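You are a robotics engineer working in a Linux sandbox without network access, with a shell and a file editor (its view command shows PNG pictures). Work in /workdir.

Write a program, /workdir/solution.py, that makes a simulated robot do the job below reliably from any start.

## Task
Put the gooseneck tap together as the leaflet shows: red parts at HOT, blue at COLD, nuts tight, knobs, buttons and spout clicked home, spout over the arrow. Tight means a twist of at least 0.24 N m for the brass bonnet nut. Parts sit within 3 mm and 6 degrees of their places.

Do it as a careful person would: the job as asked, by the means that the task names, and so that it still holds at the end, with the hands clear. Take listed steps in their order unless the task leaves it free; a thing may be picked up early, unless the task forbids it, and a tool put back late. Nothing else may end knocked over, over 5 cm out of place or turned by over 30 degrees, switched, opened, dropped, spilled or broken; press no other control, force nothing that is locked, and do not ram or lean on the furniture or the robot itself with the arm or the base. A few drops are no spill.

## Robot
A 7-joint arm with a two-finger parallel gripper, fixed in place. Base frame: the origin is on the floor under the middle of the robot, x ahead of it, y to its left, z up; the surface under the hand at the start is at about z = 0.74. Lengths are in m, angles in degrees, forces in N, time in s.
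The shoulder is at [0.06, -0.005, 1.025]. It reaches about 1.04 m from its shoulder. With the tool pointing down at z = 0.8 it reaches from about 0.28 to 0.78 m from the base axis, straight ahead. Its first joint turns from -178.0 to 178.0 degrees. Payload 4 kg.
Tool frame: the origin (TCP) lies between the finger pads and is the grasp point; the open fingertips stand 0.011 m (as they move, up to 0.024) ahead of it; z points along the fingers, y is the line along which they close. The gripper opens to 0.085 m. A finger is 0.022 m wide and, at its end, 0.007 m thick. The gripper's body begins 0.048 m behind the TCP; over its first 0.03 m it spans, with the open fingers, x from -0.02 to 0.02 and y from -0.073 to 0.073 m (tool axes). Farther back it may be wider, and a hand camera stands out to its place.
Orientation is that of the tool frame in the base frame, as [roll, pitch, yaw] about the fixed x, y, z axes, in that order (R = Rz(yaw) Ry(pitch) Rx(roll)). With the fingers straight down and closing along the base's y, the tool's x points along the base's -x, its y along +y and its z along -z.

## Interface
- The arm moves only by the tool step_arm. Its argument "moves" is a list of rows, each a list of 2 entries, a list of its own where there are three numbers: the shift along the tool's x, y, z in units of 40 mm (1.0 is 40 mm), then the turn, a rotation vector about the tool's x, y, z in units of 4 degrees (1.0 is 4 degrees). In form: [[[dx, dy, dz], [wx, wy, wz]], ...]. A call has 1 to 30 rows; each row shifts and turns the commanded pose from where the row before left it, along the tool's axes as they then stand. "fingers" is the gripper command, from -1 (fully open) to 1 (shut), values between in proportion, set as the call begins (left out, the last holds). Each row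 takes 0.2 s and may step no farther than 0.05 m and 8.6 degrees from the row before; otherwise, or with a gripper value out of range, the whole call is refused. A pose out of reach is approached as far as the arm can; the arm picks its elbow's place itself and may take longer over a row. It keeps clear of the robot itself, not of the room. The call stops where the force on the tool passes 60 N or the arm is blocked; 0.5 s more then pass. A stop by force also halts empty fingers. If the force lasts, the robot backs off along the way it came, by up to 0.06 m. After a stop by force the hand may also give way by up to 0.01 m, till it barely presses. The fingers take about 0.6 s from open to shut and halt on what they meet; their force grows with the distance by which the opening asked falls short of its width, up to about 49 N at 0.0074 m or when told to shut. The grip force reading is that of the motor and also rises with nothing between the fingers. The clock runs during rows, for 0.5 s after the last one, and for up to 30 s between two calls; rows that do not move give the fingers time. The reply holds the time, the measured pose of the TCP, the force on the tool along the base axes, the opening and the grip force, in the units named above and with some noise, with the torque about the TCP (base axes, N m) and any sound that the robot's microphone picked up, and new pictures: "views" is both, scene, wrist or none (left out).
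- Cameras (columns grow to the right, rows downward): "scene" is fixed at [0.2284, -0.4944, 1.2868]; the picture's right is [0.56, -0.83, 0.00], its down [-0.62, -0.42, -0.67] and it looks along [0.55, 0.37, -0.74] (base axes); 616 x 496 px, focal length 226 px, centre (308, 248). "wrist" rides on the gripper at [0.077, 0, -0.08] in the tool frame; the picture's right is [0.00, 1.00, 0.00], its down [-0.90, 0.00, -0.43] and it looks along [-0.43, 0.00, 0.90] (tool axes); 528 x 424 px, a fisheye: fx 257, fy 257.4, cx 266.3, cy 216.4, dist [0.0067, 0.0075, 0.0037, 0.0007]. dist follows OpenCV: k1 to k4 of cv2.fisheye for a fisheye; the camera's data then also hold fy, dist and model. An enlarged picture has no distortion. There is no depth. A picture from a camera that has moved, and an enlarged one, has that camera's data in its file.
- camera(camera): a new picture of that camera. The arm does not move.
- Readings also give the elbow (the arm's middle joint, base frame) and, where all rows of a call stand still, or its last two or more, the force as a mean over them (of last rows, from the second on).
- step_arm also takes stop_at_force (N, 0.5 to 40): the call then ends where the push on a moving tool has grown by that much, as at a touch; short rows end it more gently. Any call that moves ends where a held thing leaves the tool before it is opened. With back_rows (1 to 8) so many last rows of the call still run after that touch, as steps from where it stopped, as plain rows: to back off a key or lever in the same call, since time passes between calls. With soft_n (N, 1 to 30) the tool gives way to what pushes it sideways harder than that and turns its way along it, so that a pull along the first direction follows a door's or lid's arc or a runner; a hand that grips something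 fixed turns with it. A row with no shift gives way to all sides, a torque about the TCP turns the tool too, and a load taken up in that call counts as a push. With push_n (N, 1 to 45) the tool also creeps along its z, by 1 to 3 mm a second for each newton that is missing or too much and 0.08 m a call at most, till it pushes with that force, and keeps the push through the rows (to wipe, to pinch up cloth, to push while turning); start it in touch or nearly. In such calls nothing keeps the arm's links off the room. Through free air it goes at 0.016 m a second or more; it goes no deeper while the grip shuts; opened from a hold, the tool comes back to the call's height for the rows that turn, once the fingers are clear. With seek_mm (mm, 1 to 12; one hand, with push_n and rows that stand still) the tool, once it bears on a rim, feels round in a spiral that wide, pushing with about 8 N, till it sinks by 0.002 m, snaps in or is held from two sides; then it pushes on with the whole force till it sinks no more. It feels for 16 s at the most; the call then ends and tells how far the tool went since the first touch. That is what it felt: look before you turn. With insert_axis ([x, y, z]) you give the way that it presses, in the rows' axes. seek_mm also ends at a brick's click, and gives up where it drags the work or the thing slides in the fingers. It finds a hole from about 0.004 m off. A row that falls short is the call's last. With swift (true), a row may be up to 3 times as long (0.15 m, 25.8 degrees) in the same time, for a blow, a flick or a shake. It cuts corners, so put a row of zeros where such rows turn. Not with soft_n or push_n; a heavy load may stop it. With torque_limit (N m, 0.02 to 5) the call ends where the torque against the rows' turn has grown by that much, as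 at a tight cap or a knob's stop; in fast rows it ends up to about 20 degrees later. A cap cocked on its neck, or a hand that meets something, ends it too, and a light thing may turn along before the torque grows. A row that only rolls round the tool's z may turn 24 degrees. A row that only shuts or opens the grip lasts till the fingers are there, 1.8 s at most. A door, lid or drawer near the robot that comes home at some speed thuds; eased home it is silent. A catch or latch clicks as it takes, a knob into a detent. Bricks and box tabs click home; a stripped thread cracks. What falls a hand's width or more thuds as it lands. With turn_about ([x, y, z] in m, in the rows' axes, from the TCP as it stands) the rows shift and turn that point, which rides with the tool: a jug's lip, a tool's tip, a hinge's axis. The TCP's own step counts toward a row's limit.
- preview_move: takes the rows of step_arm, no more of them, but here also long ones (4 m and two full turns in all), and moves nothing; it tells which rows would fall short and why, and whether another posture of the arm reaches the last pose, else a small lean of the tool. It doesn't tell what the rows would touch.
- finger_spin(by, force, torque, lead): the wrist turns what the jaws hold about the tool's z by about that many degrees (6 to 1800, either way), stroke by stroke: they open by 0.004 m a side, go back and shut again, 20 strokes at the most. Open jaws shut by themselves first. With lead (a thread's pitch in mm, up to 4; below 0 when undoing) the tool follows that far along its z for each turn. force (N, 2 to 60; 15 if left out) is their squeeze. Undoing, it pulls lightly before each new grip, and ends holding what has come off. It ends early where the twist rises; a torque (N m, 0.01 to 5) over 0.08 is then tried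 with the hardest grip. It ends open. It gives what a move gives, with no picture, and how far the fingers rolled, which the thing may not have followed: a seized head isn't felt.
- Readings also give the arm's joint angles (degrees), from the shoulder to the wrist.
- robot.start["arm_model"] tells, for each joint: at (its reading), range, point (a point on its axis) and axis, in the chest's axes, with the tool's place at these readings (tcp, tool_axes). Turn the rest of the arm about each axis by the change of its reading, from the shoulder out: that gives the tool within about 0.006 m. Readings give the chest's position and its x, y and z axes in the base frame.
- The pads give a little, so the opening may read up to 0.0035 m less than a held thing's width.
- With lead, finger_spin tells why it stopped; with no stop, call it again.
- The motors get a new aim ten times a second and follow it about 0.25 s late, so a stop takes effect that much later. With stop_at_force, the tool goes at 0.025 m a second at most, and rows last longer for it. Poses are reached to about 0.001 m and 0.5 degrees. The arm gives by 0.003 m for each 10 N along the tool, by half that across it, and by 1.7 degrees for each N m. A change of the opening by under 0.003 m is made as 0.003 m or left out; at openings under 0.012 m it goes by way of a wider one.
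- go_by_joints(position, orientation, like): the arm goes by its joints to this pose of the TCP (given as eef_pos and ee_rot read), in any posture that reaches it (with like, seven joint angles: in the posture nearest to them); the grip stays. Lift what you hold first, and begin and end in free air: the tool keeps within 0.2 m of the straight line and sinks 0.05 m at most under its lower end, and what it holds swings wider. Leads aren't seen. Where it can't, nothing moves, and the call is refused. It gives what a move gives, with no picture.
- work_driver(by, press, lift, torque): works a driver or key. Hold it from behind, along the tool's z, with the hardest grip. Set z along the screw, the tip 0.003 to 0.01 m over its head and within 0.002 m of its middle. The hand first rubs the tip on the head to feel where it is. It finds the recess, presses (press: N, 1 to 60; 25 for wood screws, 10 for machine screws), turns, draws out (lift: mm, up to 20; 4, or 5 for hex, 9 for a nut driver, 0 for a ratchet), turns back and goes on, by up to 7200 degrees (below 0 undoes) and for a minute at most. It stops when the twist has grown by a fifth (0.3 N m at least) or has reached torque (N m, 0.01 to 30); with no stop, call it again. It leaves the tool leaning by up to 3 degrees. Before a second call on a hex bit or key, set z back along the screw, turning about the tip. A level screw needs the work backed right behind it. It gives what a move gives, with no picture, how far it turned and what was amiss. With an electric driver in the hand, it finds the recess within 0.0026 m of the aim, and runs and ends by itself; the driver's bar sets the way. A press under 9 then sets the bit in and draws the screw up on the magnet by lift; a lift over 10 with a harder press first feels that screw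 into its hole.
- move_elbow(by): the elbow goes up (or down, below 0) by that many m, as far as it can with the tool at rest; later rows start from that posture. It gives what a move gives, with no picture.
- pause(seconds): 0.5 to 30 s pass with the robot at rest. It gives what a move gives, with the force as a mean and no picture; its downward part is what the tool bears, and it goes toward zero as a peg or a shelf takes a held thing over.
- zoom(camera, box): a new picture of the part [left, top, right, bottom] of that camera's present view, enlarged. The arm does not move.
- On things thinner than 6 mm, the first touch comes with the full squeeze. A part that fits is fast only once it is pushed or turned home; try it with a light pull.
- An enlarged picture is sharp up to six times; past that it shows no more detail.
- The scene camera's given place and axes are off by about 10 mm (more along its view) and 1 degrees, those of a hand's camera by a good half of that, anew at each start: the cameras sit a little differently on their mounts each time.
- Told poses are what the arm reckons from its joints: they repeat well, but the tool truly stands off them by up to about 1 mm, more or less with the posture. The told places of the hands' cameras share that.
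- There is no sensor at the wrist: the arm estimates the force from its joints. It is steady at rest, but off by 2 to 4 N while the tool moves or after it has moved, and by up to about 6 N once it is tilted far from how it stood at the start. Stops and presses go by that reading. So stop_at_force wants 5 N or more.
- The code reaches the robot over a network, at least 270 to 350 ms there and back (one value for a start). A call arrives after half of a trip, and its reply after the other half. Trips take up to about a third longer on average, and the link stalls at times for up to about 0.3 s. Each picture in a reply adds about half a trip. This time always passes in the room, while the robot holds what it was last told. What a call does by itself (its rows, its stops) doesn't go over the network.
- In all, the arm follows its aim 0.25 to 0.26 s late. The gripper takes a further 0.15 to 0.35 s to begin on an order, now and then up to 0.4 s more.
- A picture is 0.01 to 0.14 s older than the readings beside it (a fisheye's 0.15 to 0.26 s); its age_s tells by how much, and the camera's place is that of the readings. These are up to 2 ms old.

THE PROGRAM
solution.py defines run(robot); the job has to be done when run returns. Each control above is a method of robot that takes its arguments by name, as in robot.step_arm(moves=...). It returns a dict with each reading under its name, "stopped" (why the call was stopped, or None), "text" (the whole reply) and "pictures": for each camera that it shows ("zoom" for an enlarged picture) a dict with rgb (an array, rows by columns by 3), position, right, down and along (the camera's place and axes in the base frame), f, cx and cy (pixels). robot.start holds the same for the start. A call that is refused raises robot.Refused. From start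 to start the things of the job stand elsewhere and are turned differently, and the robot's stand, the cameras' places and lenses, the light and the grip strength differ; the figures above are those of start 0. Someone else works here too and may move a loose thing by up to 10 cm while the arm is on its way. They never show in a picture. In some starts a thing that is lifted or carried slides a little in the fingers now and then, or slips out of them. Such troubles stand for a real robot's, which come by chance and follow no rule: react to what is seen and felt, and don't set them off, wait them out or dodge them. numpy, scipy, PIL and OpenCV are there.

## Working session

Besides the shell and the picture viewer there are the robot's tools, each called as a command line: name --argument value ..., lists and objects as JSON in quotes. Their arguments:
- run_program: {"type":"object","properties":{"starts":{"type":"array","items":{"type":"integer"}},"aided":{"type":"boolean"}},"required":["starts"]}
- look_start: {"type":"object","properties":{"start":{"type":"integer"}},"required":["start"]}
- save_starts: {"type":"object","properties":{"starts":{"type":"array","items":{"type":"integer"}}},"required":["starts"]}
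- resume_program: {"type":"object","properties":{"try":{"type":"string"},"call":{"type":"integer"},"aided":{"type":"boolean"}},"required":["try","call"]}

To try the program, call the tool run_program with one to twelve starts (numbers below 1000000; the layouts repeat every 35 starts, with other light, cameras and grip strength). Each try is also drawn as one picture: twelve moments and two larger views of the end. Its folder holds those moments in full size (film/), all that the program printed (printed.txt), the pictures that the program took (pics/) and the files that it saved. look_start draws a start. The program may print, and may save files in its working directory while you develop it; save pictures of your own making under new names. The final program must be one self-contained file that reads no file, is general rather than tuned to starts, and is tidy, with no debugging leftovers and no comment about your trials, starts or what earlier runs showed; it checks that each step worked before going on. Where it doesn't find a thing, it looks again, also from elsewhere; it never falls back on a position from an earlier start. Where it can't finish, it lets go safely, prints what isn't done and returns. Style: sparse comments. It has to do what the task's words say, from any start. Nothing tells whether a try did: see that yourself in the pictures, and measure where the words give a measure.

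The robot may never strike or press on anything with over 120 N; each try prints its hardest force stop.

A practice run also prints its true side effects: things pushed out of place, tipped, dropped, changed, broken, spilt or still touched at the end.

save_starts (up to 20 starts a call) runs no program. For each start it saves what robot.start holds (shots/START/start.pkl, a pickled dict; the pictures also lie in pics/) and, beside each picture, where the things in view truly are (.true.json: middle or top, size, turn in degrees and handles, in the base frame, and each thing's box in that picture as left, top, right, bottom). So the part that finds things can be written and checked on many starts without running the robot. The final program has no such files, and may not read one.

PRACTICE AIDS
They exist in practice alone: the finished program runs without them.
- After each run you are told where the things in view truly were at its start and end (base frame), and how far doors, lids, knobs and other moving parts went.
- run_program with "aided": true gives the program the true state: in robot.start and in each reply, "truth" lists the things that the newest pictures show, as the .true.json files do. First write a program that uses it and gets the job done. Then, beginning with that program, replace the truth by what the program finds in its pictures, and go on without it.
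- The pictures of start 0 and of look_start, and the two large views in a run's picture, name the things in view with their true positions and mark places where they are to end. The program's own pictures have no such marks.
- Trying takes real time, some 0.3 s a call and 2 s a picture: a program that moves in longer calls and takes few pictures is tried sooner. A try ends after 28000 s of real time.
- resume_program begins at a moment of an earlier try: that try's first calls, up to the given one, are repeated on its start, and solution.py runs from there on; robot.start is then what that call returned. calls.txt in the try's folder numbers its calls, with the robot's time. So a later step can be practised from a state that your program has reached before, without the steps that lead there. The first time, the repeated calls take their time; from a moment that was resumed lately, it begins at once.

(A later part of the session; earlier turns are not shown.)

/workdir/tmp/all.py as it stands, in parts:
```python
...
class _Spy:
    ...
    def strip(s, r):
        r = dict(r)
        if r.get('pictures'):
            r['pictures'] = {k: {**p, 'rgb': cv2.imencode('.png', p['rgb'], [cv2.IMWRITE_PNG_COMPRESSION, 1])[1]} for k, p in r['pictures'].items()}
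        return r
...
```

run_program --starts '[3,19,1,8]' --aided true

```text
start 3: the program ran to its end; ended at 1026 s after 385 calls; force stops 0; side effects: none; picture: runs/021_start3/film.png
truly, at the start (base frame, m): red cartridge middle [0.713, 0.201, 0.766], turned 63.0 degrees; blue cartridge middle [0.796, 0.163, 0.766], turned 85.0 degrees; chrome spout collar middle [0.761, 0.039, 0.756], turned -18.0 degrees; brass bonnet nut middle [0.533, 0.444, 0.748], turned 108.0 degrees; brass bonnet nut middle [0.555, 0.352, 0.748], turned -123.0 degrees; white tap knob middle [0.44, -0.151, 0.755], turned 115.0 degrees; white tap knob middle [0.633, -0.304, 0.755], turned -51.0 degrees; red index button middle [0.477, 0.405, 0.747], turned 165.0 degrees; blue index button middle [0.437, 0.2, 0.747], turned -138.0 degrees; gooseneck spout middle [0.666, -0.15, 0.835], turned -90.0 degrees
truly, at the end (base frame, m): chrome spout collar middle [0.61, 0.151, 0.806], turned 63.0 degrees; brass bonnet nut middle [0.61, 0.252, 0.81], turned 95.0 degrees; brass bonnet nut middle [0.61, 0.049, 0.81], turned 144.0 degrees; white tap knob middle [0.61, 0.252, 0.835], turned 155.0 degrees; white tap knob middle [0.61, 0.049, 0.835], turned -3.0 degrees; red index button middle [0.61, 0.252, 0.852], turned 145.0 degrees; blue index button middle [0.61, 0.049, 0.852], turned -157.0 degrees; gooseneck spout middle [0.558, 0.152, 0.885], turned -92.0 degrees
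cartridge: the part slipped out of the fingers
knob: the part slipped out of the fingers
spout: the arm was held up on its way
spout: the spout is not home over the arrow
spout: the spout is not home over the arrow
spout: the spout is not home over the arrow
The tap is assembled.

start 19: the program ran to its end; ended at 1203 s after 446 calls; force stops 0; side effects: nf spout is still touched; picture: runs/021_start19/film.png
truly, at the start (base frame, m): red cartridge middle [0.374, 0.562, 0.766], turned -64.0 degrees; blue cartridge middle [0.399, 0.751, 0.766], turned -27.0 degrees; chrome spout collar middle [0.554, 0.202, 0.756], turned 74.0 degrees; brass bonnet nut middle [0.357, 0.626, 0.748], turned -72.0 degrees; brass bonnet nut middle [0.441, 0.37, 0.748], turned -9.0 degrees; white tap knob middle [0.699, 0.152, 0.755], turned -72.0 degrees; white tap knob middle [0.668, 0.002, 0.755], turned 130.0 degrees; blue index button middle [0.238, 0.487, 0.747], turned 85.0 degrees; gooseneck spout middle [0.86, 0.224, 0.835], turned -45.0 degrees
truly, at the end (base frame, m): chrome spout collar middle [0.608, 0.396, 0.806], turned 19.0 degrees; brass bonnet nut middle [0.68, 0.324, 0.81], turned -110.0 degrees; brass bonnet nut middle [0.536, 0.468, 0.81], turned -7.0 degrees; white tap knob middle [0.68, 0.324, 0.835], turned -37.0 degrees; white tap knob middle [0.536, 0.468, 0.835], turned 177.0 degrees; red index button middle [0.536, 0.468, 0.852], turned 155.0 degrees; blue index button middle [0.68, 0.324, 0.852], turned 40.0 degrees; gooseneck spout middle [0.576, 0.356, 0.885], turned -39.0 degrees; leaflet middle [0.921, 0.57, 0.873], turned -51.0 degrees
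nut: the nut did not go in
button: the part slipped out of the fingers
button: the red button did not go in
button: the red button did not go in
button: the red button has swung in the fingers
spout: the arm was held up on its way
spout: the spout is not home over the arrow
spout: the spout is not home over the arrow
spout: the spout is not home over the arrow
spout: the arm was held up on its way
spout: the arm was held up on its way
spout: the arm was held up on its way
spout: the arm was held up on its way
spout: the arm was held up on its way
spout: the arm was held up on its way
spout: the arm was held up on its way
spout: the arm was held up on its way
spout: the arm was held up on its way
spout: the arm was held up on its way
spout: the arm was held up on its way
spout: the arm was held up on its way
spout: the arm was held up on its way
spout: the arm was held up on its way
spout: the arm was held up on its way
Stopped: the spout could not be fitted. Not done: spout.

start 1: the program ran to its end; ended at 865 s after 297 calls; force stops 0; side effects: none; picture: runs/021_start1/film.png
truly, at the start (base frame, m): red cartridge middle [0.757, 0.04, 0.766], turned 12.0 degrees; blue cartridge middle [0.765, 0.286, 0.766], turned -121.0 degrees; chrome spout collar middle [0.713, -0.076, 0.756], turned -90.0 degrees; brass bonnet nut middle [0.562, 0.145, 0.748], turned -125.0 degrees; brass bonnet nut middle [0.691, 0.031, 0.748], turned -59.0 degrees; white tap knob middle [0.415, -0.194, 0.755], turned 29.0 degrees; white tap knob middle [0.605, -0.497, 0.755], turned -80.0 degrees; red index button middle [0.505, 0.263, 0.747], turned 143.0 degrees; blue index button middle [0.472, 0.081, 0.747], turned -78.0 degrees; gooseneck spout middle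 [0.666, -0.4, 0.835], turned -90.0 degrees
truly, at the end (base frame, m): chrome spout collar middle [0.61, -0.099, 0.806], turned -159.0 degrees; brass bonnet nut middle [0.61, 0.002, 0.81], turned -145.0 degrees; brass bonnet nut middle [0.61, -0.201, 0.81], turned -76.0 degrees; white tap knob middle [0.61, 0.002, 0.835], turned 61.0 degrees; white tap knob middle [0.61, -0.201, 0.835], turned -97.0 degrees; red index button middle [0.61, 0.002, 0.852], turned 114.0 degrees; blue index button middle [0.61, -0.201, 0.852], turned -105.0 degrees; gooseneck spout middle [0.558, -0.097, 0.885], turned -93.0 degrees
collar: the collar did not go in
spout: the spout is not home over the arrow
The tap is assembled.

start 8: the program ran to its end; ended at 880 s after 316 calls; force stops 0; side effects: none; picture: runs/021_start8/film.png
truly, at the start (base frame, m): red cartridge middle [0.491, 0.221, 0.766], turned -147.0 degrees; blue cartridge middle [0.786, -0.174, 0.766], turned 33.0 degrees; chrome spout collar middle [0.518, -0.244, 0.756], turned 103.0 degrees; brass bonnet nut middle [0.806, 0.082, 0.748], turned -172.0 degrees; brass bonnet nut middle [0.555, 0.089, 0.748], turned -97.0 degrees; white tap knob middle [0.382, -0.291, 0.755], turned -131.0 degrees; white tap knob middle [0.534, -0.461, 0.755], turned -169.0 degrees; red index button middle [0.513, 0.172, 0.747], turned -25.0 degrees; blue index button middle [0.467, 0.079, 0.747], turned 4.0 degrees; gooseneck spout middle [0.716, -0.4, 0.835], turned -90.0 degrees
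truly, at the end (base frame, m): chrome spout collar middle [0.66, -0.1, 0.806], turned 54.0 degrees; brass bonnet nut middle [0.66, -0.201, 0.81], turned 175.0 degrees; brass bonnet nut middle [0.66, 0.002, 0.81], turned -101.0 degrees; white tap knob middle [0.66, 0.002, 0.835], turned -90.0 degrees; white tap knob middle [0.66, -0.201, 0.835], turned -149.0 degrees; red index button middle [0.66, 0.002, 0.852], turned -29.0 degrees; blue index button middle [0.66, -0.201, 0.852], turned -28.0 degrees; gooseneck spout middle [0.62, -0.132, 0.885], turned -51.0 degrees
cartridge: the part slipped out of the fingers
The tap is assembled.
```

```bash
cd /workdir; for s in 8 1 3 19; do echo == $s; awk '/pick spout/{f=1} f' runs/021_start$s/trace.txt | cut -c1-200 | head -32; done
```

```text
== 8
[269] pick spout [ 0.771  -0.4002  0.8022] 0.97 cost 8.4 [130.  -1.  47.] 39.0 None
[274] revisit spout 0.54 [-2.7118 -1.6487  0.057 ] | err [ 0. -1. -1.] tilt 4/1 yaw -3
[277] revisit spout 0.481 [-0.1451 -0.4121  0.0678] | err [ 0. -2. -1.] tilt 5/1 yaw -3
[279] gripped 18.5 [-13.1 73.2 13.5 32.7 29.8 59.5 99.6]
[281] held spout 0.652 [ 0.6026 -0.0251  0.1485] [-0.4499 -4.4239 -1.4368] | err [-0. -1. -1.] tilt 0/1 yaw -1
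[281] insert spout cost 4.7 [108.  -1.  42.] yaw 0
[284] held spout 0.68 [ 0.2857 -0.1031 -1.2066] [-1.541  -1.0915 -0.7691] | err [-1. -1. -1.] tilt 1/1 yaw 0
[284] target 0.721 [-1.2586  0.0932  0.    ] [18.8 45.2 16.2 74.5 35.0 63.9 75.0]
[284]  INJECT [-2.7924  0.9295  0.    ]
[286]    stopped: stopped in row 9: the force on the tool changed by as much as was asked; the commanded pos [0.656 -0.103 0.91] [-1.2 -0.5 1.9]
[286] inserted [-0.0945 -0.5327 25.0526]
[287]    stopped: stopped in row 3: it sank and bears again, or is held from two sides; the commanded pose i [0.66 -0.107 0.883] [-3.0 1.4 2.3]
[287] sought [ 3.5055 -4.0327 -1.3474] stopped in row 3: it sank and bears again, or is held from two sides; the commanded pose is now the measured one [-3.0 1.4 2.3]
[290] sight spout 0.566 [-2.3366  0.0027  0.2507] [ 0.3 -1.7  1.3] | err [ 0. -1.  1.] tilt 2/3 yaw 1
[293] sight spout 0.826 [-2.8479 -0.3179 -1.3388] [ 0.3 -3.5  1.2] | err [-1. -1. -3.] tilt 4/3 yaw 1
[297] sight spout 0.757 [-2.3721  0.1367 -1.0808] [  0.7  -2.2 -12.9] | err [-0. 12. -1.] tilt 2/3 yaw -13
[299] sight spout 0.737 [-1.9599  0.2119 -0.6881] [-0.1 -1.8  5.5] | err [-2.  8. -0.] tilt 2/2 yaw -8
[301] sight spout 0.716 [-1.8397 -0.3502 -0.8268] [ 0.8 -2.3 -4.1] | err [-2. 11. -1.] tilt 2/3 yaw -13
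[303] sight spout 0.713 [-1.7968  0.2143 -0.6193] [  0.9  -1.5 -26.3] | err [ 4. 34.  0.] tilt 2/2 yaw -39
[311]     heard: snap
[311] pressed True [ 2.894   2.5911 -2.2678] deep 24.0 [-0.6  2.  32. ]
[315] sight spout 0.607 [-0.3643 -0.0151 -0.049 ] [ 0.9 -1.1 -1.5] | err [-14.  32.   0.] tilt 1/0 yaw -40
[316] cpu 46.3
== 1
[233] pick spout [ 0.7238 -0.3978  0.8014] 0.598 cost 7.7 [122.  -1.  47.] 39.0 None
[238] revisit spout 0.566 [-4.4146 -3.2864 -0.2319] | err [ 1. -1. -2.] tilt 2/1 yaw -2
[241] revisit spout 0.556 [-0.1638 -0.4005  0.6227] | err [ 1. -1. -2.] tilt 1/1 yaw -0
[243] gripped 18.4 [-9.6 69.5 17.3 45.4 34.3 57.7 86.9]
[245] held spout 0.711 [0.3884 0.4044 0.5121] [0.0833 0.0794 0.4593] | err [-0. -2. -2.] tilt 1/1 yaw -1
[245] insert spout cost 5.1 [101.   0.  47.] yaw 0
[248] held spout 0.634 [ 0.1169  0.3657 -1.0267] [ 0.4413 -0.168  -0.5469] | err [ 1. -0. -2.] tilt 1/0 yaw -0
[248] target 0.703 [-1.2749  0.3612  0.    ] [22.3 45.3 17.2 78.3 36.6 69.9 65.5]
[248]  INJECT [-0.9491  2.9465  0.    ]
[250]    stopped: stopped in row 9: the force on the tool changed by as much as was asked; the commanded pos [0.608 -0.0969 0.909] [-1.2 -2.2 -0.8]
[250] inserted [ 0.3595 -0.0698 24.6   ]
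[251]    stopped: stopped in row 3: it sank and bears again, or is held from two sides; the commanded pose i [0.609 -0.102 0.882] [0.4 -3.1 -1.9]
[251] sought [ 1.8595 -5.4698 -1.8   ] stopped in row 3: it sank and bears again, or is held from two sides; the commanded pose is now the measured one [0.4 -3.1 -1.9]
[254] sight spout 0.613 [-2.1829 -1.3707 -0.8267] [-0.2 -1.8  0.7] | err [ 0. -1. -1.] tilt 2/3 yaw 1
[257] sight spout 0.765 [-2.803  -0.5704 -1.2494] [ 0.6 -3.4  1.1] | err [-1. -1. -3.] tilt 3/3 yaw 1
[261] sight spout 0.713 [-1.7221 -0.7057 -0.7588] [ 0.4 -1.8  6. ] | err [ 1. -5. -1.] tilt 2/3 yaw 5
[263] sight spout 0.741 [-1.7333 -0.7425 -0.8992] [  0.6  -1.7 -17.9] | err [ 3. 11. -1.] tilt 2/3 yaw -13
[265] sight spout 0.731 [-1.6119 -0.361  -0.4885] [ 0.2 -1.3 17. ] | err [ 3. -4. -0.] tilt 1/2 yaw 4
[267] sight spout 0.73 [-1.7843 -0.6891 -0.8152] [  0.8  -1.6 -16.3] | err [ 3. 11. -1.] tilt 2/3 yaw -12
[272]     heard: snap
[272] pressed True [ 3.1807  0.3329 -1.4467] deep 12.0 [ 0.4  0.2 21.6]
[276] sight spout 0.741 [-0.3775 -0.511  -1.2496] [ 0.3 -1.7 13.2] | err [-1. -2. -2.] tilt 2/0 yaw 1
[276] PROBLEM the spout is not home over the arrow
[277] sight spout 0.745 [-0.4741 -0.566  -1.3237] [ 0.3 -1.9 12.8] | err [-2. -1. -3.] tilt 2/0 yaw 1
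[279] sight spout 0.72 [-0.4621 -0.4614 -0.9559] [ 0.3 -1.5 13.2] | err [-1. -2. -2.] tilt 2/0 yaw 1
[283]     heard: pop
[285] sight spout 0.731 [-0.2782 -0.2142 -0.4887] [ 0.2 -1.8 15.3] | err [-1. -3. -3.] tilt 2/0 yaw 3
[287] sight spout 0.771 [-0.2096 -0.1587 -1.054 ] [ 0.1 -0.9 -0.1] | err [-0. -3. -3.] tilt 1/0 yaw 4
[288]    stopped: stopped in row 5: the force on the tool changed by as much as was asked; the commanded pos [0.61 -0.0995 0.926] [-0.5 -1.6 2.4]
[292]     heard: snap
[292] pressed True [-0.7193 -0.1671 -0.4467] deep 16.0 [-6.9  1.9 17.7]
[296] sight spout 0.8 [-0.8708 -0.5368 -1.4247] [ 0.  -1.8 -2.4] | err [-1. -1. -3.] tilt 2/0 yaw 2
== 3
[273] pick spout [ 0.7198 -0.1491  0.8011] 0.839 cost 7.0 [93. -1. 47.] 39.0 None
[277] revisit spout 0.583 [-0.7572 -3.5255  1.2179] | err [ 0. -2. -2.] tilt 2/1 yaw -1
[280] revisit spout 0.589 [-0.111   0.2127 -0.034 ] | err [ 0. -2. -2.] tilt 1/1 yaw -0
[282] gripped 18.4 [7.7 72.8 6.8 36.9 39.2 85.6 65.4]
[284] held spout 0.644 [ 0.3851  0.2522 -1.079 ] [-0.299   0.0869 -0.2218] | err [ 0. -2. -2.] tilt 2/1 yaw -0
[284] insert spout cost 5.1 [74. -0. 47.] yaw 10.0
[287] held spout 0.666 [ 5.3831  0.025  -1.1828] [-0.0446  3.3511 -0.124 ] | err [ 0. -1. -2.] tilt 3/4 yaw -1
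[287] target 0.697 [-0.4101  0.1484  0.    ] [35.5 59.6 4.1 45.9 35.4 101.5 56.0]
[287]  INJECT [ 0.8132 -2.4256  0.    ]
[289]    stopped: stopped in row 23: the force on the tool changed by as much as was asked; the commanded po [0.611 0.144 0.885] [-3.4 -2.2 3.1]
[289] inserted [-0.4739  0.2261 -1.7917]
[292] sight spout 0.478 [-2.5929 -0.6395 -0.0159] [ 0.9 -1.5  9.4] | err [ 0. -1.  0.] tilt 2/3 yaw -0
[294]     out of reach, approached as far as the arm can: row 1 (row 1: joint 6 at its end (1 is at the shoulder); short by 0.008 m and 5.0 degrees)
[294] PROBLEM the arm was held up on its way
[294] unwinding [50.2 70.2 49.4 23.2 1.2 117.5 70.9]
[295]     out of reach, approached as far as the arm can: row 1 (row 1: joint 6 at its end (1 is at the shoulder); short by 0.007 m and 1.0 degrees)
[298] sight spout 0.538 [-1.1412 -0.3885 -1.2997] [ 0.7 -1.2  8.9] | err [ 2.  0. -1.] tilt 1/3 yaw -1
[300] sight spout 0.843 [-2.3078 -0.3887 -1.0707] [ 0.3 -2.9 10.2] | err [-0. -1. -2.] tilt 3/3 yaw 0
[304] sight spout 0.75 [-1.7234 -0.3156 -0.4748] [-0.2 -1.6  4.8] | err [ 0.  4. -1.] tilt 2/3 yaw -5
[306] sight spout 0.776 [-1.774  -0.3253 -0.5049] [-0.3 -1.7  9.2] | err [ 2. -4. -1.] tilt 2/3 yaw 5
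[308] sight spout 0.78 [-1.6083  0.1338 -0.653 ] [ -0.2  -1.2 -10.4] | err [ 2.  6. -0.] tilt 1/3 yaw -6
[310] sight spout 0.797 [-1.5534 -0.0333 -0.468 ] [-0.2 -1.5  0.4] | err [ 1.  5. -0.] tilt 1/3 yaw -5
[315]     heard: snap
[315] pressed True [ 3.8051  0.4478 -1.9498] deep 16.0 [ 0.5  0.2 23.9]
[319] sight spout 0.844 [-0.248  -0.2598 -1.1712] [ 0.1 -1.2  6.4] | err [-1. -0. -2.] tilt 1/0 yaw 1
[319] PROBLEM the spout is not home over the arrow
[320] sight spout 0.828 [-0.2708 -0.2264 -1.2478] [ 0.2 -1.2  6.4] | err [-1. -0. -2.] tilt 1/0 yaw 1
[322] sight spout 0.844 [-0.4456 -0.2887 -1.2345] [ 0.1 -1.2  6.5] | err [-1. -0. -2.] tilt 1/0 yaw 1
[326]     heard: pop
[328] sight spout 0.803 [-0.3046  0.2494 -0.5962] [-0.2 -0.7  9.3] | err [ 1. -3. -2.] tilt 1/0 yaw 3
[330] sight spout 0.817 [-0.1114  0.0348 -0.7007] [ 0.1 -0.5 -8.3] | err [ 1.  4. -2.] tilt 1/0 yaw -6
[332] sight spout 0.801 [-0.0759 -0.0247 -0.5942] [-0.   0.1 -0.2] | err [ 1.  5. -1.] tilt 0/0 yaw -6
== 19
[289] pick spout [0.8973 0.2603 0.8001] 0.867 cost 11.8 [137.  -1.  54.] 39.0 None
[294] revisit spout 0.507 [ 1.3732 -0.5219  0.3821] | err [ 0. -0. -4.] tilt 2/1 yaw -1
[297] revisit spout 0.561 [-0.3022 -0.0157  1.2292] | err [ 0. -1. -3.] tilt 3/1 yaw -0
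[299] gripped 18.4 [35.5 77.6 17.0 33.7 44.5 46.1 92.3]
[300]    stopped: stopped in row 6: the arm was blocked; the commanded pose is now the measured one [0.895 0.261 0.837] [1.8 0.3 -2.3]
[300] PROBLEM the arm was held up on its way
[300] set down spout [[0.7209 0.1129 0.7389] 340 -93] cost 4.8 [-26.   0. -39.]
[304]    wide 0.585 0.585
[304] held spout 0.585 [-1.4862  1.2641  2.6587] [ 0.148  -2.1414 -0.5877] | err [ 1. -2. -1.] tilt 91/92 yaw 97
[306]    stopped: stopped in row 7: the force on the tool changed by as much as was asked; the commanded pos [0.734 0.0625 0.765] [-1.7 -0.8 -0.6]
[308] unwinding [40.6 51.2 35.7 102.9 -4.5 0.1 -39.5]
[314] identify other [0.7315 0.1081 0.7539] standing None 0
[314]     lying spout 0.634
[314]     leaning spout 0.692 92.6
[314]   listed spout 0.634 [0.7676 0.0582 0.7553] 93.4 | err [ 1.  1. -1.] tilt 93/93 yaw -174
[314] pick spout [0.7676 0.0582 0.7553] 93.4 cost 6.6 [-25.   0. -46.] 39.0 None
[317] revisit spout 0.673 [ 0.5117 -1.015   0.    ] | err [ 1. -0. -1.] tilt 93/93 yaw -173
[320] revisit spout 0.547 [-0.4461 -0.4532 -0.    ] | err [ 0. -1. -1.] tilt 93/93 yaw -173
[322] gripped 18.7 [40.5 61.0 37.7 101.0 -3.8 -10.7 -44.4]
[324] held spout 0.635 [-0.1771  0.2835  1.5767] [ 0.0429 -1.3186 -0.2469] | err [ 1. -1. -1.] tilt 92/94 yaw -174
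[324] insert spout cost 4.8 [98. -0. 46.] yaw 0
[328] held spout 0.641 [-0.0513 -0.1734  0.3269] [0.275  0.6787 0.4233] | err [ 0. -0. -3.] tilt 1/2 yaw -0
[328] target 0.648 [0.5922 0.1878 0.    ] [58.3 61.1 9.0 39.9 37.0 87.6 77.3]
[328]  INJECT [1.3349 2.0361 0.    ]
[330]    stopped: stopped in row 10: the force on the tool changed by as much as was asked; the commanded po [0.6 0.408 0.918] [-2.1 -2.6 -1.1]
[330] inserted [ 0.6576  0.023  24.9405]
[331]    stopped: stopped in row 3: it sank and bears again, or is held from two sides; the commanded pose i [0.6 0.404 0.891] [-2.7 -1.6 -1.2]
[331] sought [ 0.3576 -4.177  -1.5595] stopped in row 3: it sank and bears again, or is held from two sides; the commanded pose is now the measured one [-2.7 -1.6 -1.2]
[334] sight spout 0.554 [-0.9956 -1.8179  0.38  ] [ 2.1 -1.   0.7] | err [-0. -1. -1.] tilt 2/3 yaw -0
[337] sight spout 0.809 [-1.9956 -2.2367 -1.589 ] [ 2.8 -2.4  1.2] | err [-2. -2. -4.] tilt 4/3 yaw 0
[341] sight spout 0.76 [-1.2117 -1.2013 -0.6716] [ 1.1 -1.1 -6.4] | err [-5.  5. -1.] tilt 2/3 yaw -7
[343] sight spout 0.761 [-1.26   -1.1118 -0.7706] [ 0.9 -1.   1.5] | err [-5.  4. -1.] tilt 1/3 yaw -5
```

```bash
cd /workdir && for s in 8 1 3 19; do echo == $s; grep "INJECT\|inserted\|sought\|\] held" runs/021_start$s/trace.txt | python3 -c "
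import sys,re
out=''
for l in sys.stdin:
    l=re.sub(r'(\d\.\d)\d+',r'\1',l.strip()); l=re.sub(r'^\[\d+\] +','',l); l=re.sub(r' +',' ',l)
    if l.startswith('held'): 
        print(out); out=re.sub(r'\[.*\|','',l)
    else: out+=' '+l[:150]
print(out)" | cut -c1-270; done | head -30
```

```text
== 8

held red cartridge 0.7  err [-1. -1. -0.] tilt 0/0 INJECT [ 1.5 -1.8 0. ] inserted [-0.6 0.7 18.1] sought [-1.6 0.9 -0.3] stopped in row 3: it sank and bears again, or is held from two sides; the commanded pose is now the measured one [-1.8 1.2 0.4]
held blue cartridge 0.6  err [-0. -1. 0.] tilt 82/83
held blue cartridge 0.7  err [-1. 1. -1.] tilt 0/0 INJECT [-2.1 -1.1 0. ] inserted [ 2.2 0.8 -1.9]
held nut 0.8  err [-1. -0. 0.] tilt 0/0 INJECT [ 0.5 -2.7 0. ] inserted [-0.6 0.4 3.6] sought [-0.4 2.5 -0.5] stopped in row 3: it sank and bears again, or is held from two sides; the commanded pose is now the measured one [-0.9 1.7 1.8]
held nut 0.8  err [-2. 1. 0.] tilt 1/0 INJECT [1.6 1.3 0. ] inserted [-0.2 0.0 3.4 ] sought [-1.7 -1.2 -0.6 ] stopped in row 3: it sank and bears again, or is held from two sides; the commanded pose is now the measured one [-0.5 1.7 1.
held knob 0.7  err [-1. 1. 0.] tilt 0/0 INJECT [-2.4 0.4 0. ] inserted [ 0.1 -0.1 23.1] sought [ 2.7 -0.2 0.1] chest axes: [[1.0, 0.0, 0.0], [0.0, 1.0, 0.0], [-0.0, -0.0, 1.0]] [-7.8 -14.2 11.3]
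held knob 0.7  err [-1. 1. 0.] tilt 0/0 INJECT [1.9 0.6 0. ] inserted [ 0.2 -0.3 23.2] sought [-2.7 -0.5 0.2] stopped in row 3: it sank and bears again, or is held from two sides; the commanded pose is now the measured one [0 0.1 2.4]
held red button 0.7  err [-1. -0. -1.] tilt 1/3 INJECT [-1.4 -2.5 0. ] inserted [ 0.9 1.5 -0.5]
held blue button 0.7  err [-1. 0. -1.] tilt 0/0 INJECT [0.8 1.8 0. ] inserted [-0.0 -0.1 4.0] sought [-0.8 -1.7 -0.4] stopped in row 3: it sank and bears again, or is held from two sides; the commanded pose is now the measured one [-1.3 -0.2 2.
held collar 0.7  err [-0. 1. 0.] tilt 0/0 INJECT [-1.9 0.8 0. ] inserted [ 1.3 -0.3 -0.2]
held spout 0.6  err [-0. -1. -1.] tilt 0/1 yaw -1
held spout 0.6  err [-1. -1. -1.] tilt 1/1 yaw 0 INJECT [-2.7 0.9 0. ] inserted [-0.0 -0.5 25.0] sought [ 3.5 -4.0 -1.3] stopped in row 3: it sank and bears again, or is held from two sides; the commanded pose is now the measured one [-3.0 1.4 2.3
== 1

held red cartridge 0.7  err [-0. -0. -0.] tilt 0/0 INJECT [ 2.4 -1.4 0. ] inserted [-0.2 -0.0 19.6] sought [-2.6 0.1 -0.2] stopped in row 3: it sank and bears again, or is held from two sides; the commanded pose is now the measured one [-1.1 -0.6 1.0
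held blue cartridge 0.6  err [ 0. -0. -1.] tilt 0/0 INJECT [ 0.5 -2.9 0. ] inserted [ 0.1 0.7 18.5] sought [-1.3 1.9 0.2] stopped in row 3: it sank and bears again, or is held from two sides; the commanded pose is now the measured one [0.1 0 1.8]
held nut 0.7  err [-1. -0. -1.] tilt 0/0 INJECT [-1.2 -2.7 0. ] inserted [0.2 0.5 4.0] sought [ 0.5 2.1 -0.0] stopped in row 3: it sank and bears again, or is held from two sides; the commanded pose is now the measured one [-0.4 -0.1 -0.
held nut 0.7  err [-0. -0. -0.] tilt 0/0 INJECT [ 1.1 -2.7 0. ] inserted [-0.2 0.2 4.2] sought [-0.9 2.0 -0.2] stopped in row 3: it sank and bears again, or is held from two sides; the commanded pose is now the measured one [1.0 -1.3 -0.6
held knob 0.7  err [-0. -0. -0.] tilt 0/0 INJECT [-1.3 -2.2 0. ] inserted [0.5 1.2 0.0]
held knob 0.7  err [-0. 0. -1.] tilt 0/0 INJECT [-2.2 1.3 0. ] inserted [-0.5 -0.0 23.4] sought [ 1.9 -1.2 -0.1] chest axes: [[1.0, 0.0, 0.0], [0.0, 1.0, 0.0], [-0.0, -0.0, 1.0]] [-11.3 -8.4 9.5]
held red button 0.7  err [-0. -0. -2.] tilt 1/0 INJECT [-2.6 1.2 0. ] inserted [-0.5 -0.1 3.8 ] sought [ 1.1 -2.0 -0.5 ] stopped in row 3: it sank and bears again, or is held from two sides; the commanded pose is now the measured one [2.0 -2.0 1.
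held blue button 0.7  err [ 0. -0. -1.] tilt 1/0 INJECT [0.9 2.8 0. ] inserted [ 0.4 -0.4 4.3] sought [-1.9 -3.5 0.0] stopped in row 3: it sank and bears again, or is held from two sides; the commanded pose is now the measured one [1.0 0.4 3.7]
held collar 0.7  err [ 0. 0. -0.] tilt 0/0 INJECT [-1.3 -2.7 0. ] inserted [-0.0 0.2 31.7] sought [-0.0 3.0 20.1] stopped in row 3: it sank and bears again, or is held from two sides; the commanded pose is now the measured one [1.5 0.4 1.0]
held collar 0.7  err [-0. 1. -1.] tilt 8/7 inserted [-1.0 0.4 -0.6]
held spout 0.7  err [-0. -2. -2.] tilt 1/1 yaw -1
held spout 0.6  err [ 1. -0. -2.] tilt 1/0 yaw -0 INJECT [-0.9 2.9 0. ] inserted [ 0.3 -0.0 24.6 ] sought [ 1.8 -5.4 -1.8 ] stopped in row 3: it sank and bears again, or is held from two sides; the commanded pose is now the measured one [0.4 -3.1 -1
== 3
```

```bash
cd /workdir && wc -l src/*.py && cat src/a_base.py src/b_view.py
```

```text
  245 src/a_base.py
  196 src/b_view.py
  198 src/c_arm.py
   62 src/d_table.py
  325 src/e_scene.py
  140 src/f_plan.py
  477 src/g_job.py
 1643 total
"""Assembles the gooseneck tap: cartridges, nuts, knobs, buttons, collar, spout."""
from collections import Counter, namedtuple
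from contextlib import suppress
from itertools import product

import cv2
import numpy as np
from numpy.lib.stride_tricks import sliding_window_view
from scipy.optimize import least_squares
from scipy.spatial import ConvexHull, cKDTree
from scipy.spatial.transform import Rotation

MM = 0.001
X, Y, Z = np.eye(3)


class Failed(Exception):
    """A step did not work; it may be tried again."""


class GivenUp(Exception):
    """The job can't be finished."""


# ---------------------------------------------------------------- geometry

def unit(v):
    return v / (np.linalg.norm(v, axis=-1, keepdims=True) + 1e-12)


def turn(vector):
    """Rotation matrix of a rotation vector in degrees."""
    return Rotation.from_rotvec(vector, degrees=True).as_matrix()


def turn_of(R):
    return Rotation.from_matrix(R).as_rotvec(degrees=True)


def angle(a, b):
    return np.degrees(np.arctan2(np.linalg.norm(np.cross(a, b)), a @ b))


def swing(a, b):
    """Shortest rotation that takes direction a to direction b."""
    return turn(unit(np.cross(a, b) + 1e-9 * X) * angle(a, b))


def bearing(v):
    return np.degrees(np.arctan2(v[1], v[0]))


def wrap(degrees):
    return (degrees + 180) % 360 - 180


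def apart(a, b):
    """Horizontal distance."""
    return np.linalg.norm((a - b)[..., :2], axis=-1)


class Pose:
    def __init__(self, p=(0, 0, 0), R=np.eye(3)):
        self.p, self.R = np.array(p, float), np.array(R, float)

    def __matmul__(self, other):
        return Pose(self(other.p), self.R @ other.R)

    def __call__(self, points):
        return np.asarray(points) @ self.R.T + self.p

    def __add__(self, shift):
        return Pose(self.p + shift, self.R)

    def local(self, points):
        return (points - self.p) @ self.R

    def inverse(self):
        return Pose(-self.p @ self.R, self.R.T)

    def turned(self, R, about):
        return Pose(about + R @ (self.p - about), R @ self.R)

    @property
    def axis(self):
        return self.R[:, 2]


def doubt(shift, rotation=(0, 0, 0), frame=np.eye(3)):
    """Typical errors along (mm) and about (degrees) a frame's axes, as rows of (shift, turn)."""
    return np.kron(np.eye(2), frame.T) * np.r_[np.multiply(shift, MM), rotation][:, None]


RESTING = doubt((2, 2, 0), (0, 0, 5))
WOBBLY = doubt((2, 2, 0.5), (1, 1, 3))


# ---------------------------------------------------------------- the parts

class Turned:
    """A solid of revolution, given by the (radius, height) corners of its section in mm."""
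    CELL = 0.1 * MM

    def __init__(self, *corners, rims=True):
        self.corners = np.array(corners, float) * MM
        self.radius, self.height = self.corners.max(0)
        self.walls = list(zip(self.corners, np.roll(self.corners, -1, 0)))
        self.rims = [c for c in self.corners if c[0] > 0 and rims]
        cells = np.round(self.corners / self.CELL).astype(np.int32) + 4
        section = np.zeros(cells.max(0)[::-1] + 5, np.uint8)
        cv2.fillPoly(section, [cells], 1)
        section[:, :4] = section[:, 4:5]
        self.section = cv2.erode(section, np.ones((5, 5), np.uint8))

    def holds(self, points):
        cells = np.stack([points[..., 2], np.hypot(points[..., 0], points[..., 1])]) / self.CELL
        row, column = (np.clip(c + 4.5, 0, n - 1).astype(int)
                       for c, n in zip(cells, self.section.shape))
        return self.section[row, column] > 0

    @staticmethod
    def circle(r, h, spacing):
        t = np.linspace(0, 2 * np.pi, int(2 * np.pi * r / spacing) + 3, endpoint=False)
        return np.column_stack([r * np.cos(t), r * np.sin(t), np.full_like(t, h)])

    @staticmethod
    def along(a, b, spacing):
        count = int(np.linalg.norm(b - a) / spacing) + 1
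        return a + (b - a) * (np.arange(count)[:, None] + 0.5) / count

    def skin(self):
        levels = [*self.corners, *np.vstack([self.along(a, b, 6 * MM) for a, b in self.walls])]
        return np.vstack([self.circle(r, h, 6 * MM) for r, h in levels])

    def outline(self, eye, spacing):
        """Points and tangents of the rims and of the silhouette seen from eye."""
        points = [np.zeros((0, 3))] + [self.circle(r, h, spacing) for r, h in self.rims]
        tangents = [unit(np.cross(Z, p)) for p in points]
        for a, b in self.walls:
            dr, dh = b - a
            if abs(dh) < 1.5 * MM or a[0] + b[0] == 0:
                continue
            cosine = (a[0] + dr / dh * (eye[2] - a[1])) / (np.hypot(*eye[:2]) + 1e-9)
            for side in (-1, 1) if abs(cosine) < 1 else ():
                t = np.arctan2(eye[1], eye[0]) + side * np.arccos(cosine)
                plane = np.array([[np.cos(t), np.sin(t), 0], Z])
                points.append(self.along(a, b, spacing) @ plane)
                tangents.append(np.tile(unit((b - a) @ plane), (len(points[-1]), 1)))
        return np.vstack(points), np.vstack(tangents)


def gooseneck():
    """Spigot and riser, the arch as short pipes in the x-z plane, and the outlet."""
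    riser = Turned((0, 0), (8, 0), (10, 3.5), (10, 30), (18, 30), (18, 34), (10.6, 42.7),
                   (9.5, 42.7), (9.5, 119), (0, 119))
    riser.rims.pop()
    outlet = Turned((0, 0), (11.5, 0), (11.5, 16), (0, 16))
    pipe = Turned((0, 0), (9.5, 0), (9.5, 14.5), (0, 14.5), rims=False)
    pieces = [(Pose(), riser), (Pose([110 * MM, 0, 93 * MM]), outlet),
              (Pose([110 * MM, 0, 106 * MM]), pipe)]
    for a in range(0, 180, 15):
        start = np.array([55, 0, 119]) * MM - turn(a * Y) @ X * 55 * MM
        pieces.append((Pose(start, turn((a + 7.5) * Y)), pipe))
    return pieces


SHAPES = {kind: [(Pose(), Turned(*section))] for kind, section in {
    'seat': [(9.45, 0), (13.5, 0), (13.5, 22), (10.46, 22), (9.45, 21)],
    'socket': [(10.35, 0), (15, 0), (15, 32), (11.57, 32), (10.35, 30.8)],
    'cartridge': [(0, 0), (8.4, 0), (8.95, 1.4), (8.9, 21), (12, 21), (12, 23), (4.5, 23.3),
                  (4.4, 51), (3.2, 52.2), (0, 52.2)],
    'nut': [(14.4, 0), (17.9, 0), (18, 12.6), (16.6, 16.7), (5.2, 16.7), (5.2, 14), (14.4, 13)],
    'knob': [(4.8, 0), (17.5, 0), (22.5, 4.2), (23.15, 24.6), (20.1, 30.7), (10.2, 30.7),
             (9.35, 29.6), (9.35, 24.6), (4.8, 24.6)],
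    'button': [(0, 0), (7.9, 0), (8.95, 1), (8.95, 6.6), (11.95, 6.6), (11.95, 12.6), (10, 14.7),
               (0, 14.7)],
    'collar': [(15.6, 0), (25, 0), (25.2, 7.7), (19.05, 31.7), (15.4, 31.7)],
}.items()}
SHAPES['spout'] = gooseneck()
SKINS = {kind: np.vstack([at(solid.skin()) for at, solid in pieces])
         for kind, pieces in SHAPES.items()}


class Thing:
    """A part or tube; its pose has the origin at the foot and z along the axis."""

    def __init__(self, kind, pose, colour=None):
        self.kind, self.pose, self.colour, self.doubt = kind, pose, colour, RESTING
        self.radius, self.height = SHAPES[kind][0][1].radius, SHAPES[kind][0][1].height

    def at(self, pose):
        return Thing(self.kind, pose, self.colour)

    def moved(self, motion):
        return self.at(motion @ self.pose)

    def turned(self, rotation):
        return self.at(self.pose.turned(turn(rotation), self.middle))

    def pieces(self):
        return [(self.pose @ at, solid) for at, solid in SHAPES[self.kind]]

    def skin(self):
        return self.pose(SKINS[self.kind])

    def __str__(self):
        return f'{self.colour} {self.kind}' if self.colour else self.kind

    @property
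    def middle(self):
        return self.pose(Z * self.height / 2)

    @property
    def top(self):
        return self.pose(Z * self.height)

    @property
    def upright(self):
        return angle(self.pose.axis, Z) < 12


# ---------------------------------------------------------------- the hand

OPEN = 0.085


def fingertip(opening):
    """How far the fingertips stand ahead of the TCP."""
    return np.sqrt(0.05715 ** 2 - (opening / 2 - 0.0054) ** 2) - 0.0325


def hand_boxes(opening):
    """The hand as boxes (low corner, high corner) in the tool frame; the pads come first."""
    y, z = opening / 2 / MM, fingertip(opening) / MM
    finger = np.array([[(-11, y, z - 38), (11, y + 8, z)],
                       [(-11, y, z - 40), (11, y + 15, z - 4)],
                       [(-14, y + 3, z - 55), (14, y + 26, z - 30)],
                       [(-20, y + 3, -62), (20, y + 36, z - 42)]])
    body = [[(-20, -73, -100), (20, 73, -55)], [(-20, -42, -100), (20, 42, -48)],
            [(-38, -38, -140), (38, 38, -78)], [(-46, -46, -350), (46, 46, -140)],
            [(-56, -19, -123), (-30, 19, -82)], [(30, -16, -118), (98, 16, -78)],
            [(30, -47, -171), (79, 47, -136)]]
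    fingers = np.stack([finger, np.sort(finger * (1, -1, 1), axis=1)], 1).reshape(-1, 2, 3)
    return np.vstack([fingers, body]) * MM


# ---------------------------------------------------------------- seeing

class View:
    """A picture with its camera; hand is (tool pose, opening) at the time it was taken."""

    def __init__(self, picture, hand, camera=None):
        self.picture, self.hand = picture, hand
        self.rgb = picture['rgb'].astype(np.float32)
        self.focal = np.array([picture['f'], picture.get('fy', picture['f'])])
        self.centre = np.array([picture['cx'], picture['cy']])
        self.dist = picture['dist'] if picture.get('model') == 'fisheye' else None
        self.camera = camera or camera_of(picture)
        self.soft = cv2.GaussianBlur(np.sqrt(self.rgb + 4), (0, 0), 0.8)
        self.fields = {}

    def bend(self, t):
        return 1 + sum(k * t ** (2 * i + 2) for i, k in enumerate(self.dist))

    def pixel(self, points):
        v = self.camera.local(points)
        if self.dist is None:
            scale = 1 / np.maximum(v[..., 2], 1e-4)
        else:
            r = np.hypot(v[..., 0], v[..., 1]) + 1e-12
            t = np.arctan2(r, v[..., 2])
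            scale = t * self.bend(t) / r
        return self.centre + self.focal * v[..., :2] * scale[..., None]

    def on_plane(self, pixels, point, normal=Z):
        xy = (pixels - self.centre) / self.focal
        r = np.linalg.norm(xy, axis=-1, keepdims=True) + 1e-12
        t = np.arctan(r)
        for _ in range(8) if self.dist is not None else ():
            t = r / self.bend(t)
        rays = np.concatenate([xy / r * np.sin(t), np.cos(t)], -1) @ self.camera.R.T
        depths = (point - self.camera.p) @ normal / (rays @ normal)
        return self.camera.p + rays * depths[..., None]

    def ray(self, point):
        return unit(point - self.camera.p)

    def grain(self, point):
        """Size of a pixel at that point."""
        return np.linalg.norm(point - self.camera.p) / self.focal[0]

    def covers(self, points):
        uv = self.pixel(points)
        return np.all((uv > 2) & (uv < np.array(self.rgb.shape[1::-1]) - 3), axis=-1)

    def sample(self, image, points):
        return cv2.remap(image, self.pixel(points).astype(np.float32), None, cv2.INTER_LINEAR)

    def behind_hand(self, points):
        tool, opening = self.hand
        eye = tool.local(self.camera.p)
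        rays = tool.local(points) - eye + 1e-9
        hidden = np.zeros(points.shape[:-1], bool)
        for box in hand_boxes(opening) + np.array([[-0.7], [0.7]]) * MM:
            if np.any((eye < box[0] - 0.01) | (eye > box[1] + 0.01)):
                a, b = (box[0] - eye) / rays, (box[1] - eye) / rays
                enter, leave = np.minimum(a, b).max(-1), np.maximum(a, b).min(-1)
                hidden |= (enter < leave) & (enter < 1) & (leave > 0)
        return hidden

    def outline(self, things, others=(), spacing=MM):
        """Visible edge points of the things, with the directions across those edges."""
        eye = self.camera.p
        points, tangents = [], []
        for at, solid in (piece for thing in things for piece in thing.pieces()):
            p, t = solid.outline(at.local(eye), spacing)
            points.append(at(p))
            tangents.append(t @ at.R.T)
        points, tangents = np.vstack(points), np.vstack(tangents)
        shown = self.covers(points) & ~self.behind_hand(points)
        points, tangents = points[shown], tangents[shown]
        rays = unit(eye - points)
        steps = np.r_[0.5:4:0.5, 4:30:1.3, 30:130:4] * MM
        shown = np.ones(len(points), bool)
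        for at, solid in (piece for thing in (*things, *others) for piece in thing.pieces()):
            miss = np.linalg.norm(np.cross(at(Z * solid.height / 2) - points, rays), axis=1)
            near = shown & (miss < np.hypot(solid.radius, solid.height / 2))
            line = at.local(points[near])[:, None] + (rays[near] @ at.R)[:, None] * steps[:, None]
            shown[near] = ~solid.holds(line).any(1)
        return points[shown], unit(np.cross(rays, tangents))[shown]

    def field(self, shrink):
        """Edge directions of the shrunk picture as complex numbers, with the angle doubled."""
        if shrink not in self.fields:
            small = cv2.GaussianBlur(self.soft, (0, 0), 0.45 * shrink)
            size = np.array(self.rgb.shape[1::-1]) // shrink
            small = cv2.warpAffine(small, np.eye(2, 3) / shrink, [int(n) for n in size])
            g = (cv2.Sobel(small, cv2.CV_32F, 1, 0) + 1j * cv2.Sobel(small, cv2.CV_32F, 0, 1)) / 8
            self.fields[shrink] = (g * g).sum(-1) / ((abs(g) ** 2).sum(-1) + 0.2 ** 2)
        return self.fields[shrink]

    def match(self, things, others=(), span=0.0, cell=0.4 * MM, errors=RESTING):
        """Slides the outline over the picture: (score from 0 to 1, the likeliest shift)."""
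        points, across = self.outline(things, others, 2.5 * cell)
        if len(points) < 15:
            return 0.0, np.zeros(3)
        middle = points.mean(0)
        shrink = max(1, round(cell / self.grain(middle)))
        reach = int(span / self.grain(middle) / shrink) + 1
        uv = self.pixel(points)
        along = self.pixel(points + np.cross(across, self.ray(points)) * 1e-4) - uv
        wanted = -np.exp(-2j * np.arctan2(along[:, 1], along[:, 0]))
        field = np.pad(self.field(shrink), (reach, reach + 2))
        column, row = np.round(uv / shrink).astype(int).T
        windows = sliding_window_view(field, (2 * reach + 1,) * 2)[row, column]
        scores = np.tensordot(wanted.astype(np.complex64), windows, 1).real / len(points)
        best = np.array(np.unravel_index(scores.argmax(), scores.shape))[::-1] - reach
        spread = errors[:, :3].T @ errors[:, :3] + 1e-12 * np.eye(3)
        normal = np.linalg.solve(spread, self.ray(middle))
        found = self.on_plane(self.pixel(middle) + best * shrink, middle, normal)
        return float(scores.max()), found - middle

    def edges(self, points, across, reach):
        """How far across the outline points the picture's edges lie, and how clear they are."""
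        step = 0.5 * self.grain(points.mean(0))
        reach = max(reach, 4 * step)
        offsets = np.arange(-int(reach / step) - 4, int(reach / step) + 5) * step
        strip = self.sample(self.soft, points[:, None] + across[:, None] * offsets[:, None])
        slope = np.linalg.norm(strip[:, 4:] - strip[:, :-4], axis=-1)
        offsets = offsets[2:-2]
        before, peak, after = slope[:, :-2], slope[:, 1:-1], slope[:, 2:]
        worth = np.sqrt(peak) * np.exp(-(offsets[1:-1] / reach) ** 2)
        worth *= (peak >= before) & (peak > after)
        row, best = np.arange(len(points)), worth.argmax(1)
        before, peak, after = before[row, best], peak[row, best], after[row, best]
        fine = 0.5 * (before - after) / np.minimum(before - 2 * peak + after, -1e-6)
        weights = (worth[row, best] > 0) * peak ** 2 / (peak ** 2 + 0.5 ** 2)
        return offsets[best + 1] + np.clip(fine, -1, 1) * step, weights

    def fit(self, things, others, errors, reach):
        """The joint motion of the things that lays their outline on the picture's edges."""
        motion, amounts = Pose(), np.zeros(len(errors))
        pivot = things[0].middle
        for reach in np.geomspace(reach, 0.35 * MM, 4 + int(reach / MM)):
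            points, across = self.outline([thing.moved(motion) for thing in things], others)
            if len(points) < 15:
                break
            offsets, weights = self.edges(points, across, reach)
            slopes = np.hstack([across, np.radians(np.cross(points - pivot, across))]) @ errors.T
            amounts = robust_solve(slopes, offsets + slopes @ amounts, weights, amounts, reach)
            shift, rotation = np.split(amounts @ errors, 2)
            motion = Pose().turned(turn(rotation), pivot) + shift
        return motion

    def locate(self, things, others, span, errors=RESTING, reach=1.2 * MM):
        """How well the things are seen near their supposed place, and how they are off it."""
        motion = Pose(self.match(things, others, span, errors=errors)[1])
        motion = self.fit([thing.moved(motion) for thing in things], others, errors, reach) @ motion
        return self.match([thing.moved(motion) for thing in things], others)[0], motion

    def best_of(self, guesses, others, span, errors=RESTING, cell=0.8 * MM):
        """The guess at a part that the picture bears out best, set right: (score, part)."""
        rough = [self.match([part], others, span, cell, errors) for part in guesses]
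        found = []
        for i in np.argsort([-score for score, _ in rough])[:4 + len(guesses) // 50]:
            part = guesses[i].moved(Pose(rough[i][1]))
            score, motion = self.locate([part], others, 1.5 * MM, errors, 2 * cell)
            found.append((score, part.moved(motion)))
        return max(found, key=lambda pair: pair[0])

    def cover(self, clouds, margin):
        """Mask of the parts of the picture that lie behind these convex clouds of points."""
        mask = np.zeros(self.rgb.shape[:2], np.uint8)
        for points in clouds:
            points = points[self.camera.local(points)[:, 2] > 0.01]
            if len(points):
                cv2.fillConvexPoly(mask, cv2.convexHull(self.pixel(points).astype(np.int32)), 1)
        return cv2.dilate(mask, np.ones((2 * margin + 1,) * 2, np.uint8)) > 0

    def changes(self, earlier, level):
        """Mask of what differs from an earlier view from the same place."""
        pixels = np.moveaxis(np.indices(self.rgb.shape[:2])[::-1], 0, -1)
        before = earlier.sample(earlier.soft, self.on_plane(pixels, level * Z))
        near = np.ones((3, 3))
        beyond = np.maximum(self.soft - cv2.dilate(before, near), cv2.erode(before, near) - self.soft)
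        return beyond.max(-1) > 0.7


def camera_of(picture):
    axes = np.column_stack([picture['right'], picture['down'], picture['along']])
    return Pose(picture['position'], Rotation.from_matrix(axes).as_matrix())


def robust_solve(slopes, offsets, weights, amounts, reach):
    """Least squares that discounts stray edges, with a unit prior on each amount."""
    for scale in reach * np.array([1, 0.6, 0.4, 0.25, 0.2, 0.2]):
        w = weights / (1 + ((offsets - slopes @ amounts) / scale) ** 2) / (0.25 * MM) ** 2
        normal = slopes.T @ (slopes * w[:, None]) + np.eye(len(amounts))
        amounts = np.linalg.solve(normal, slopes.T @ (w * offsets))
    return amounts
```

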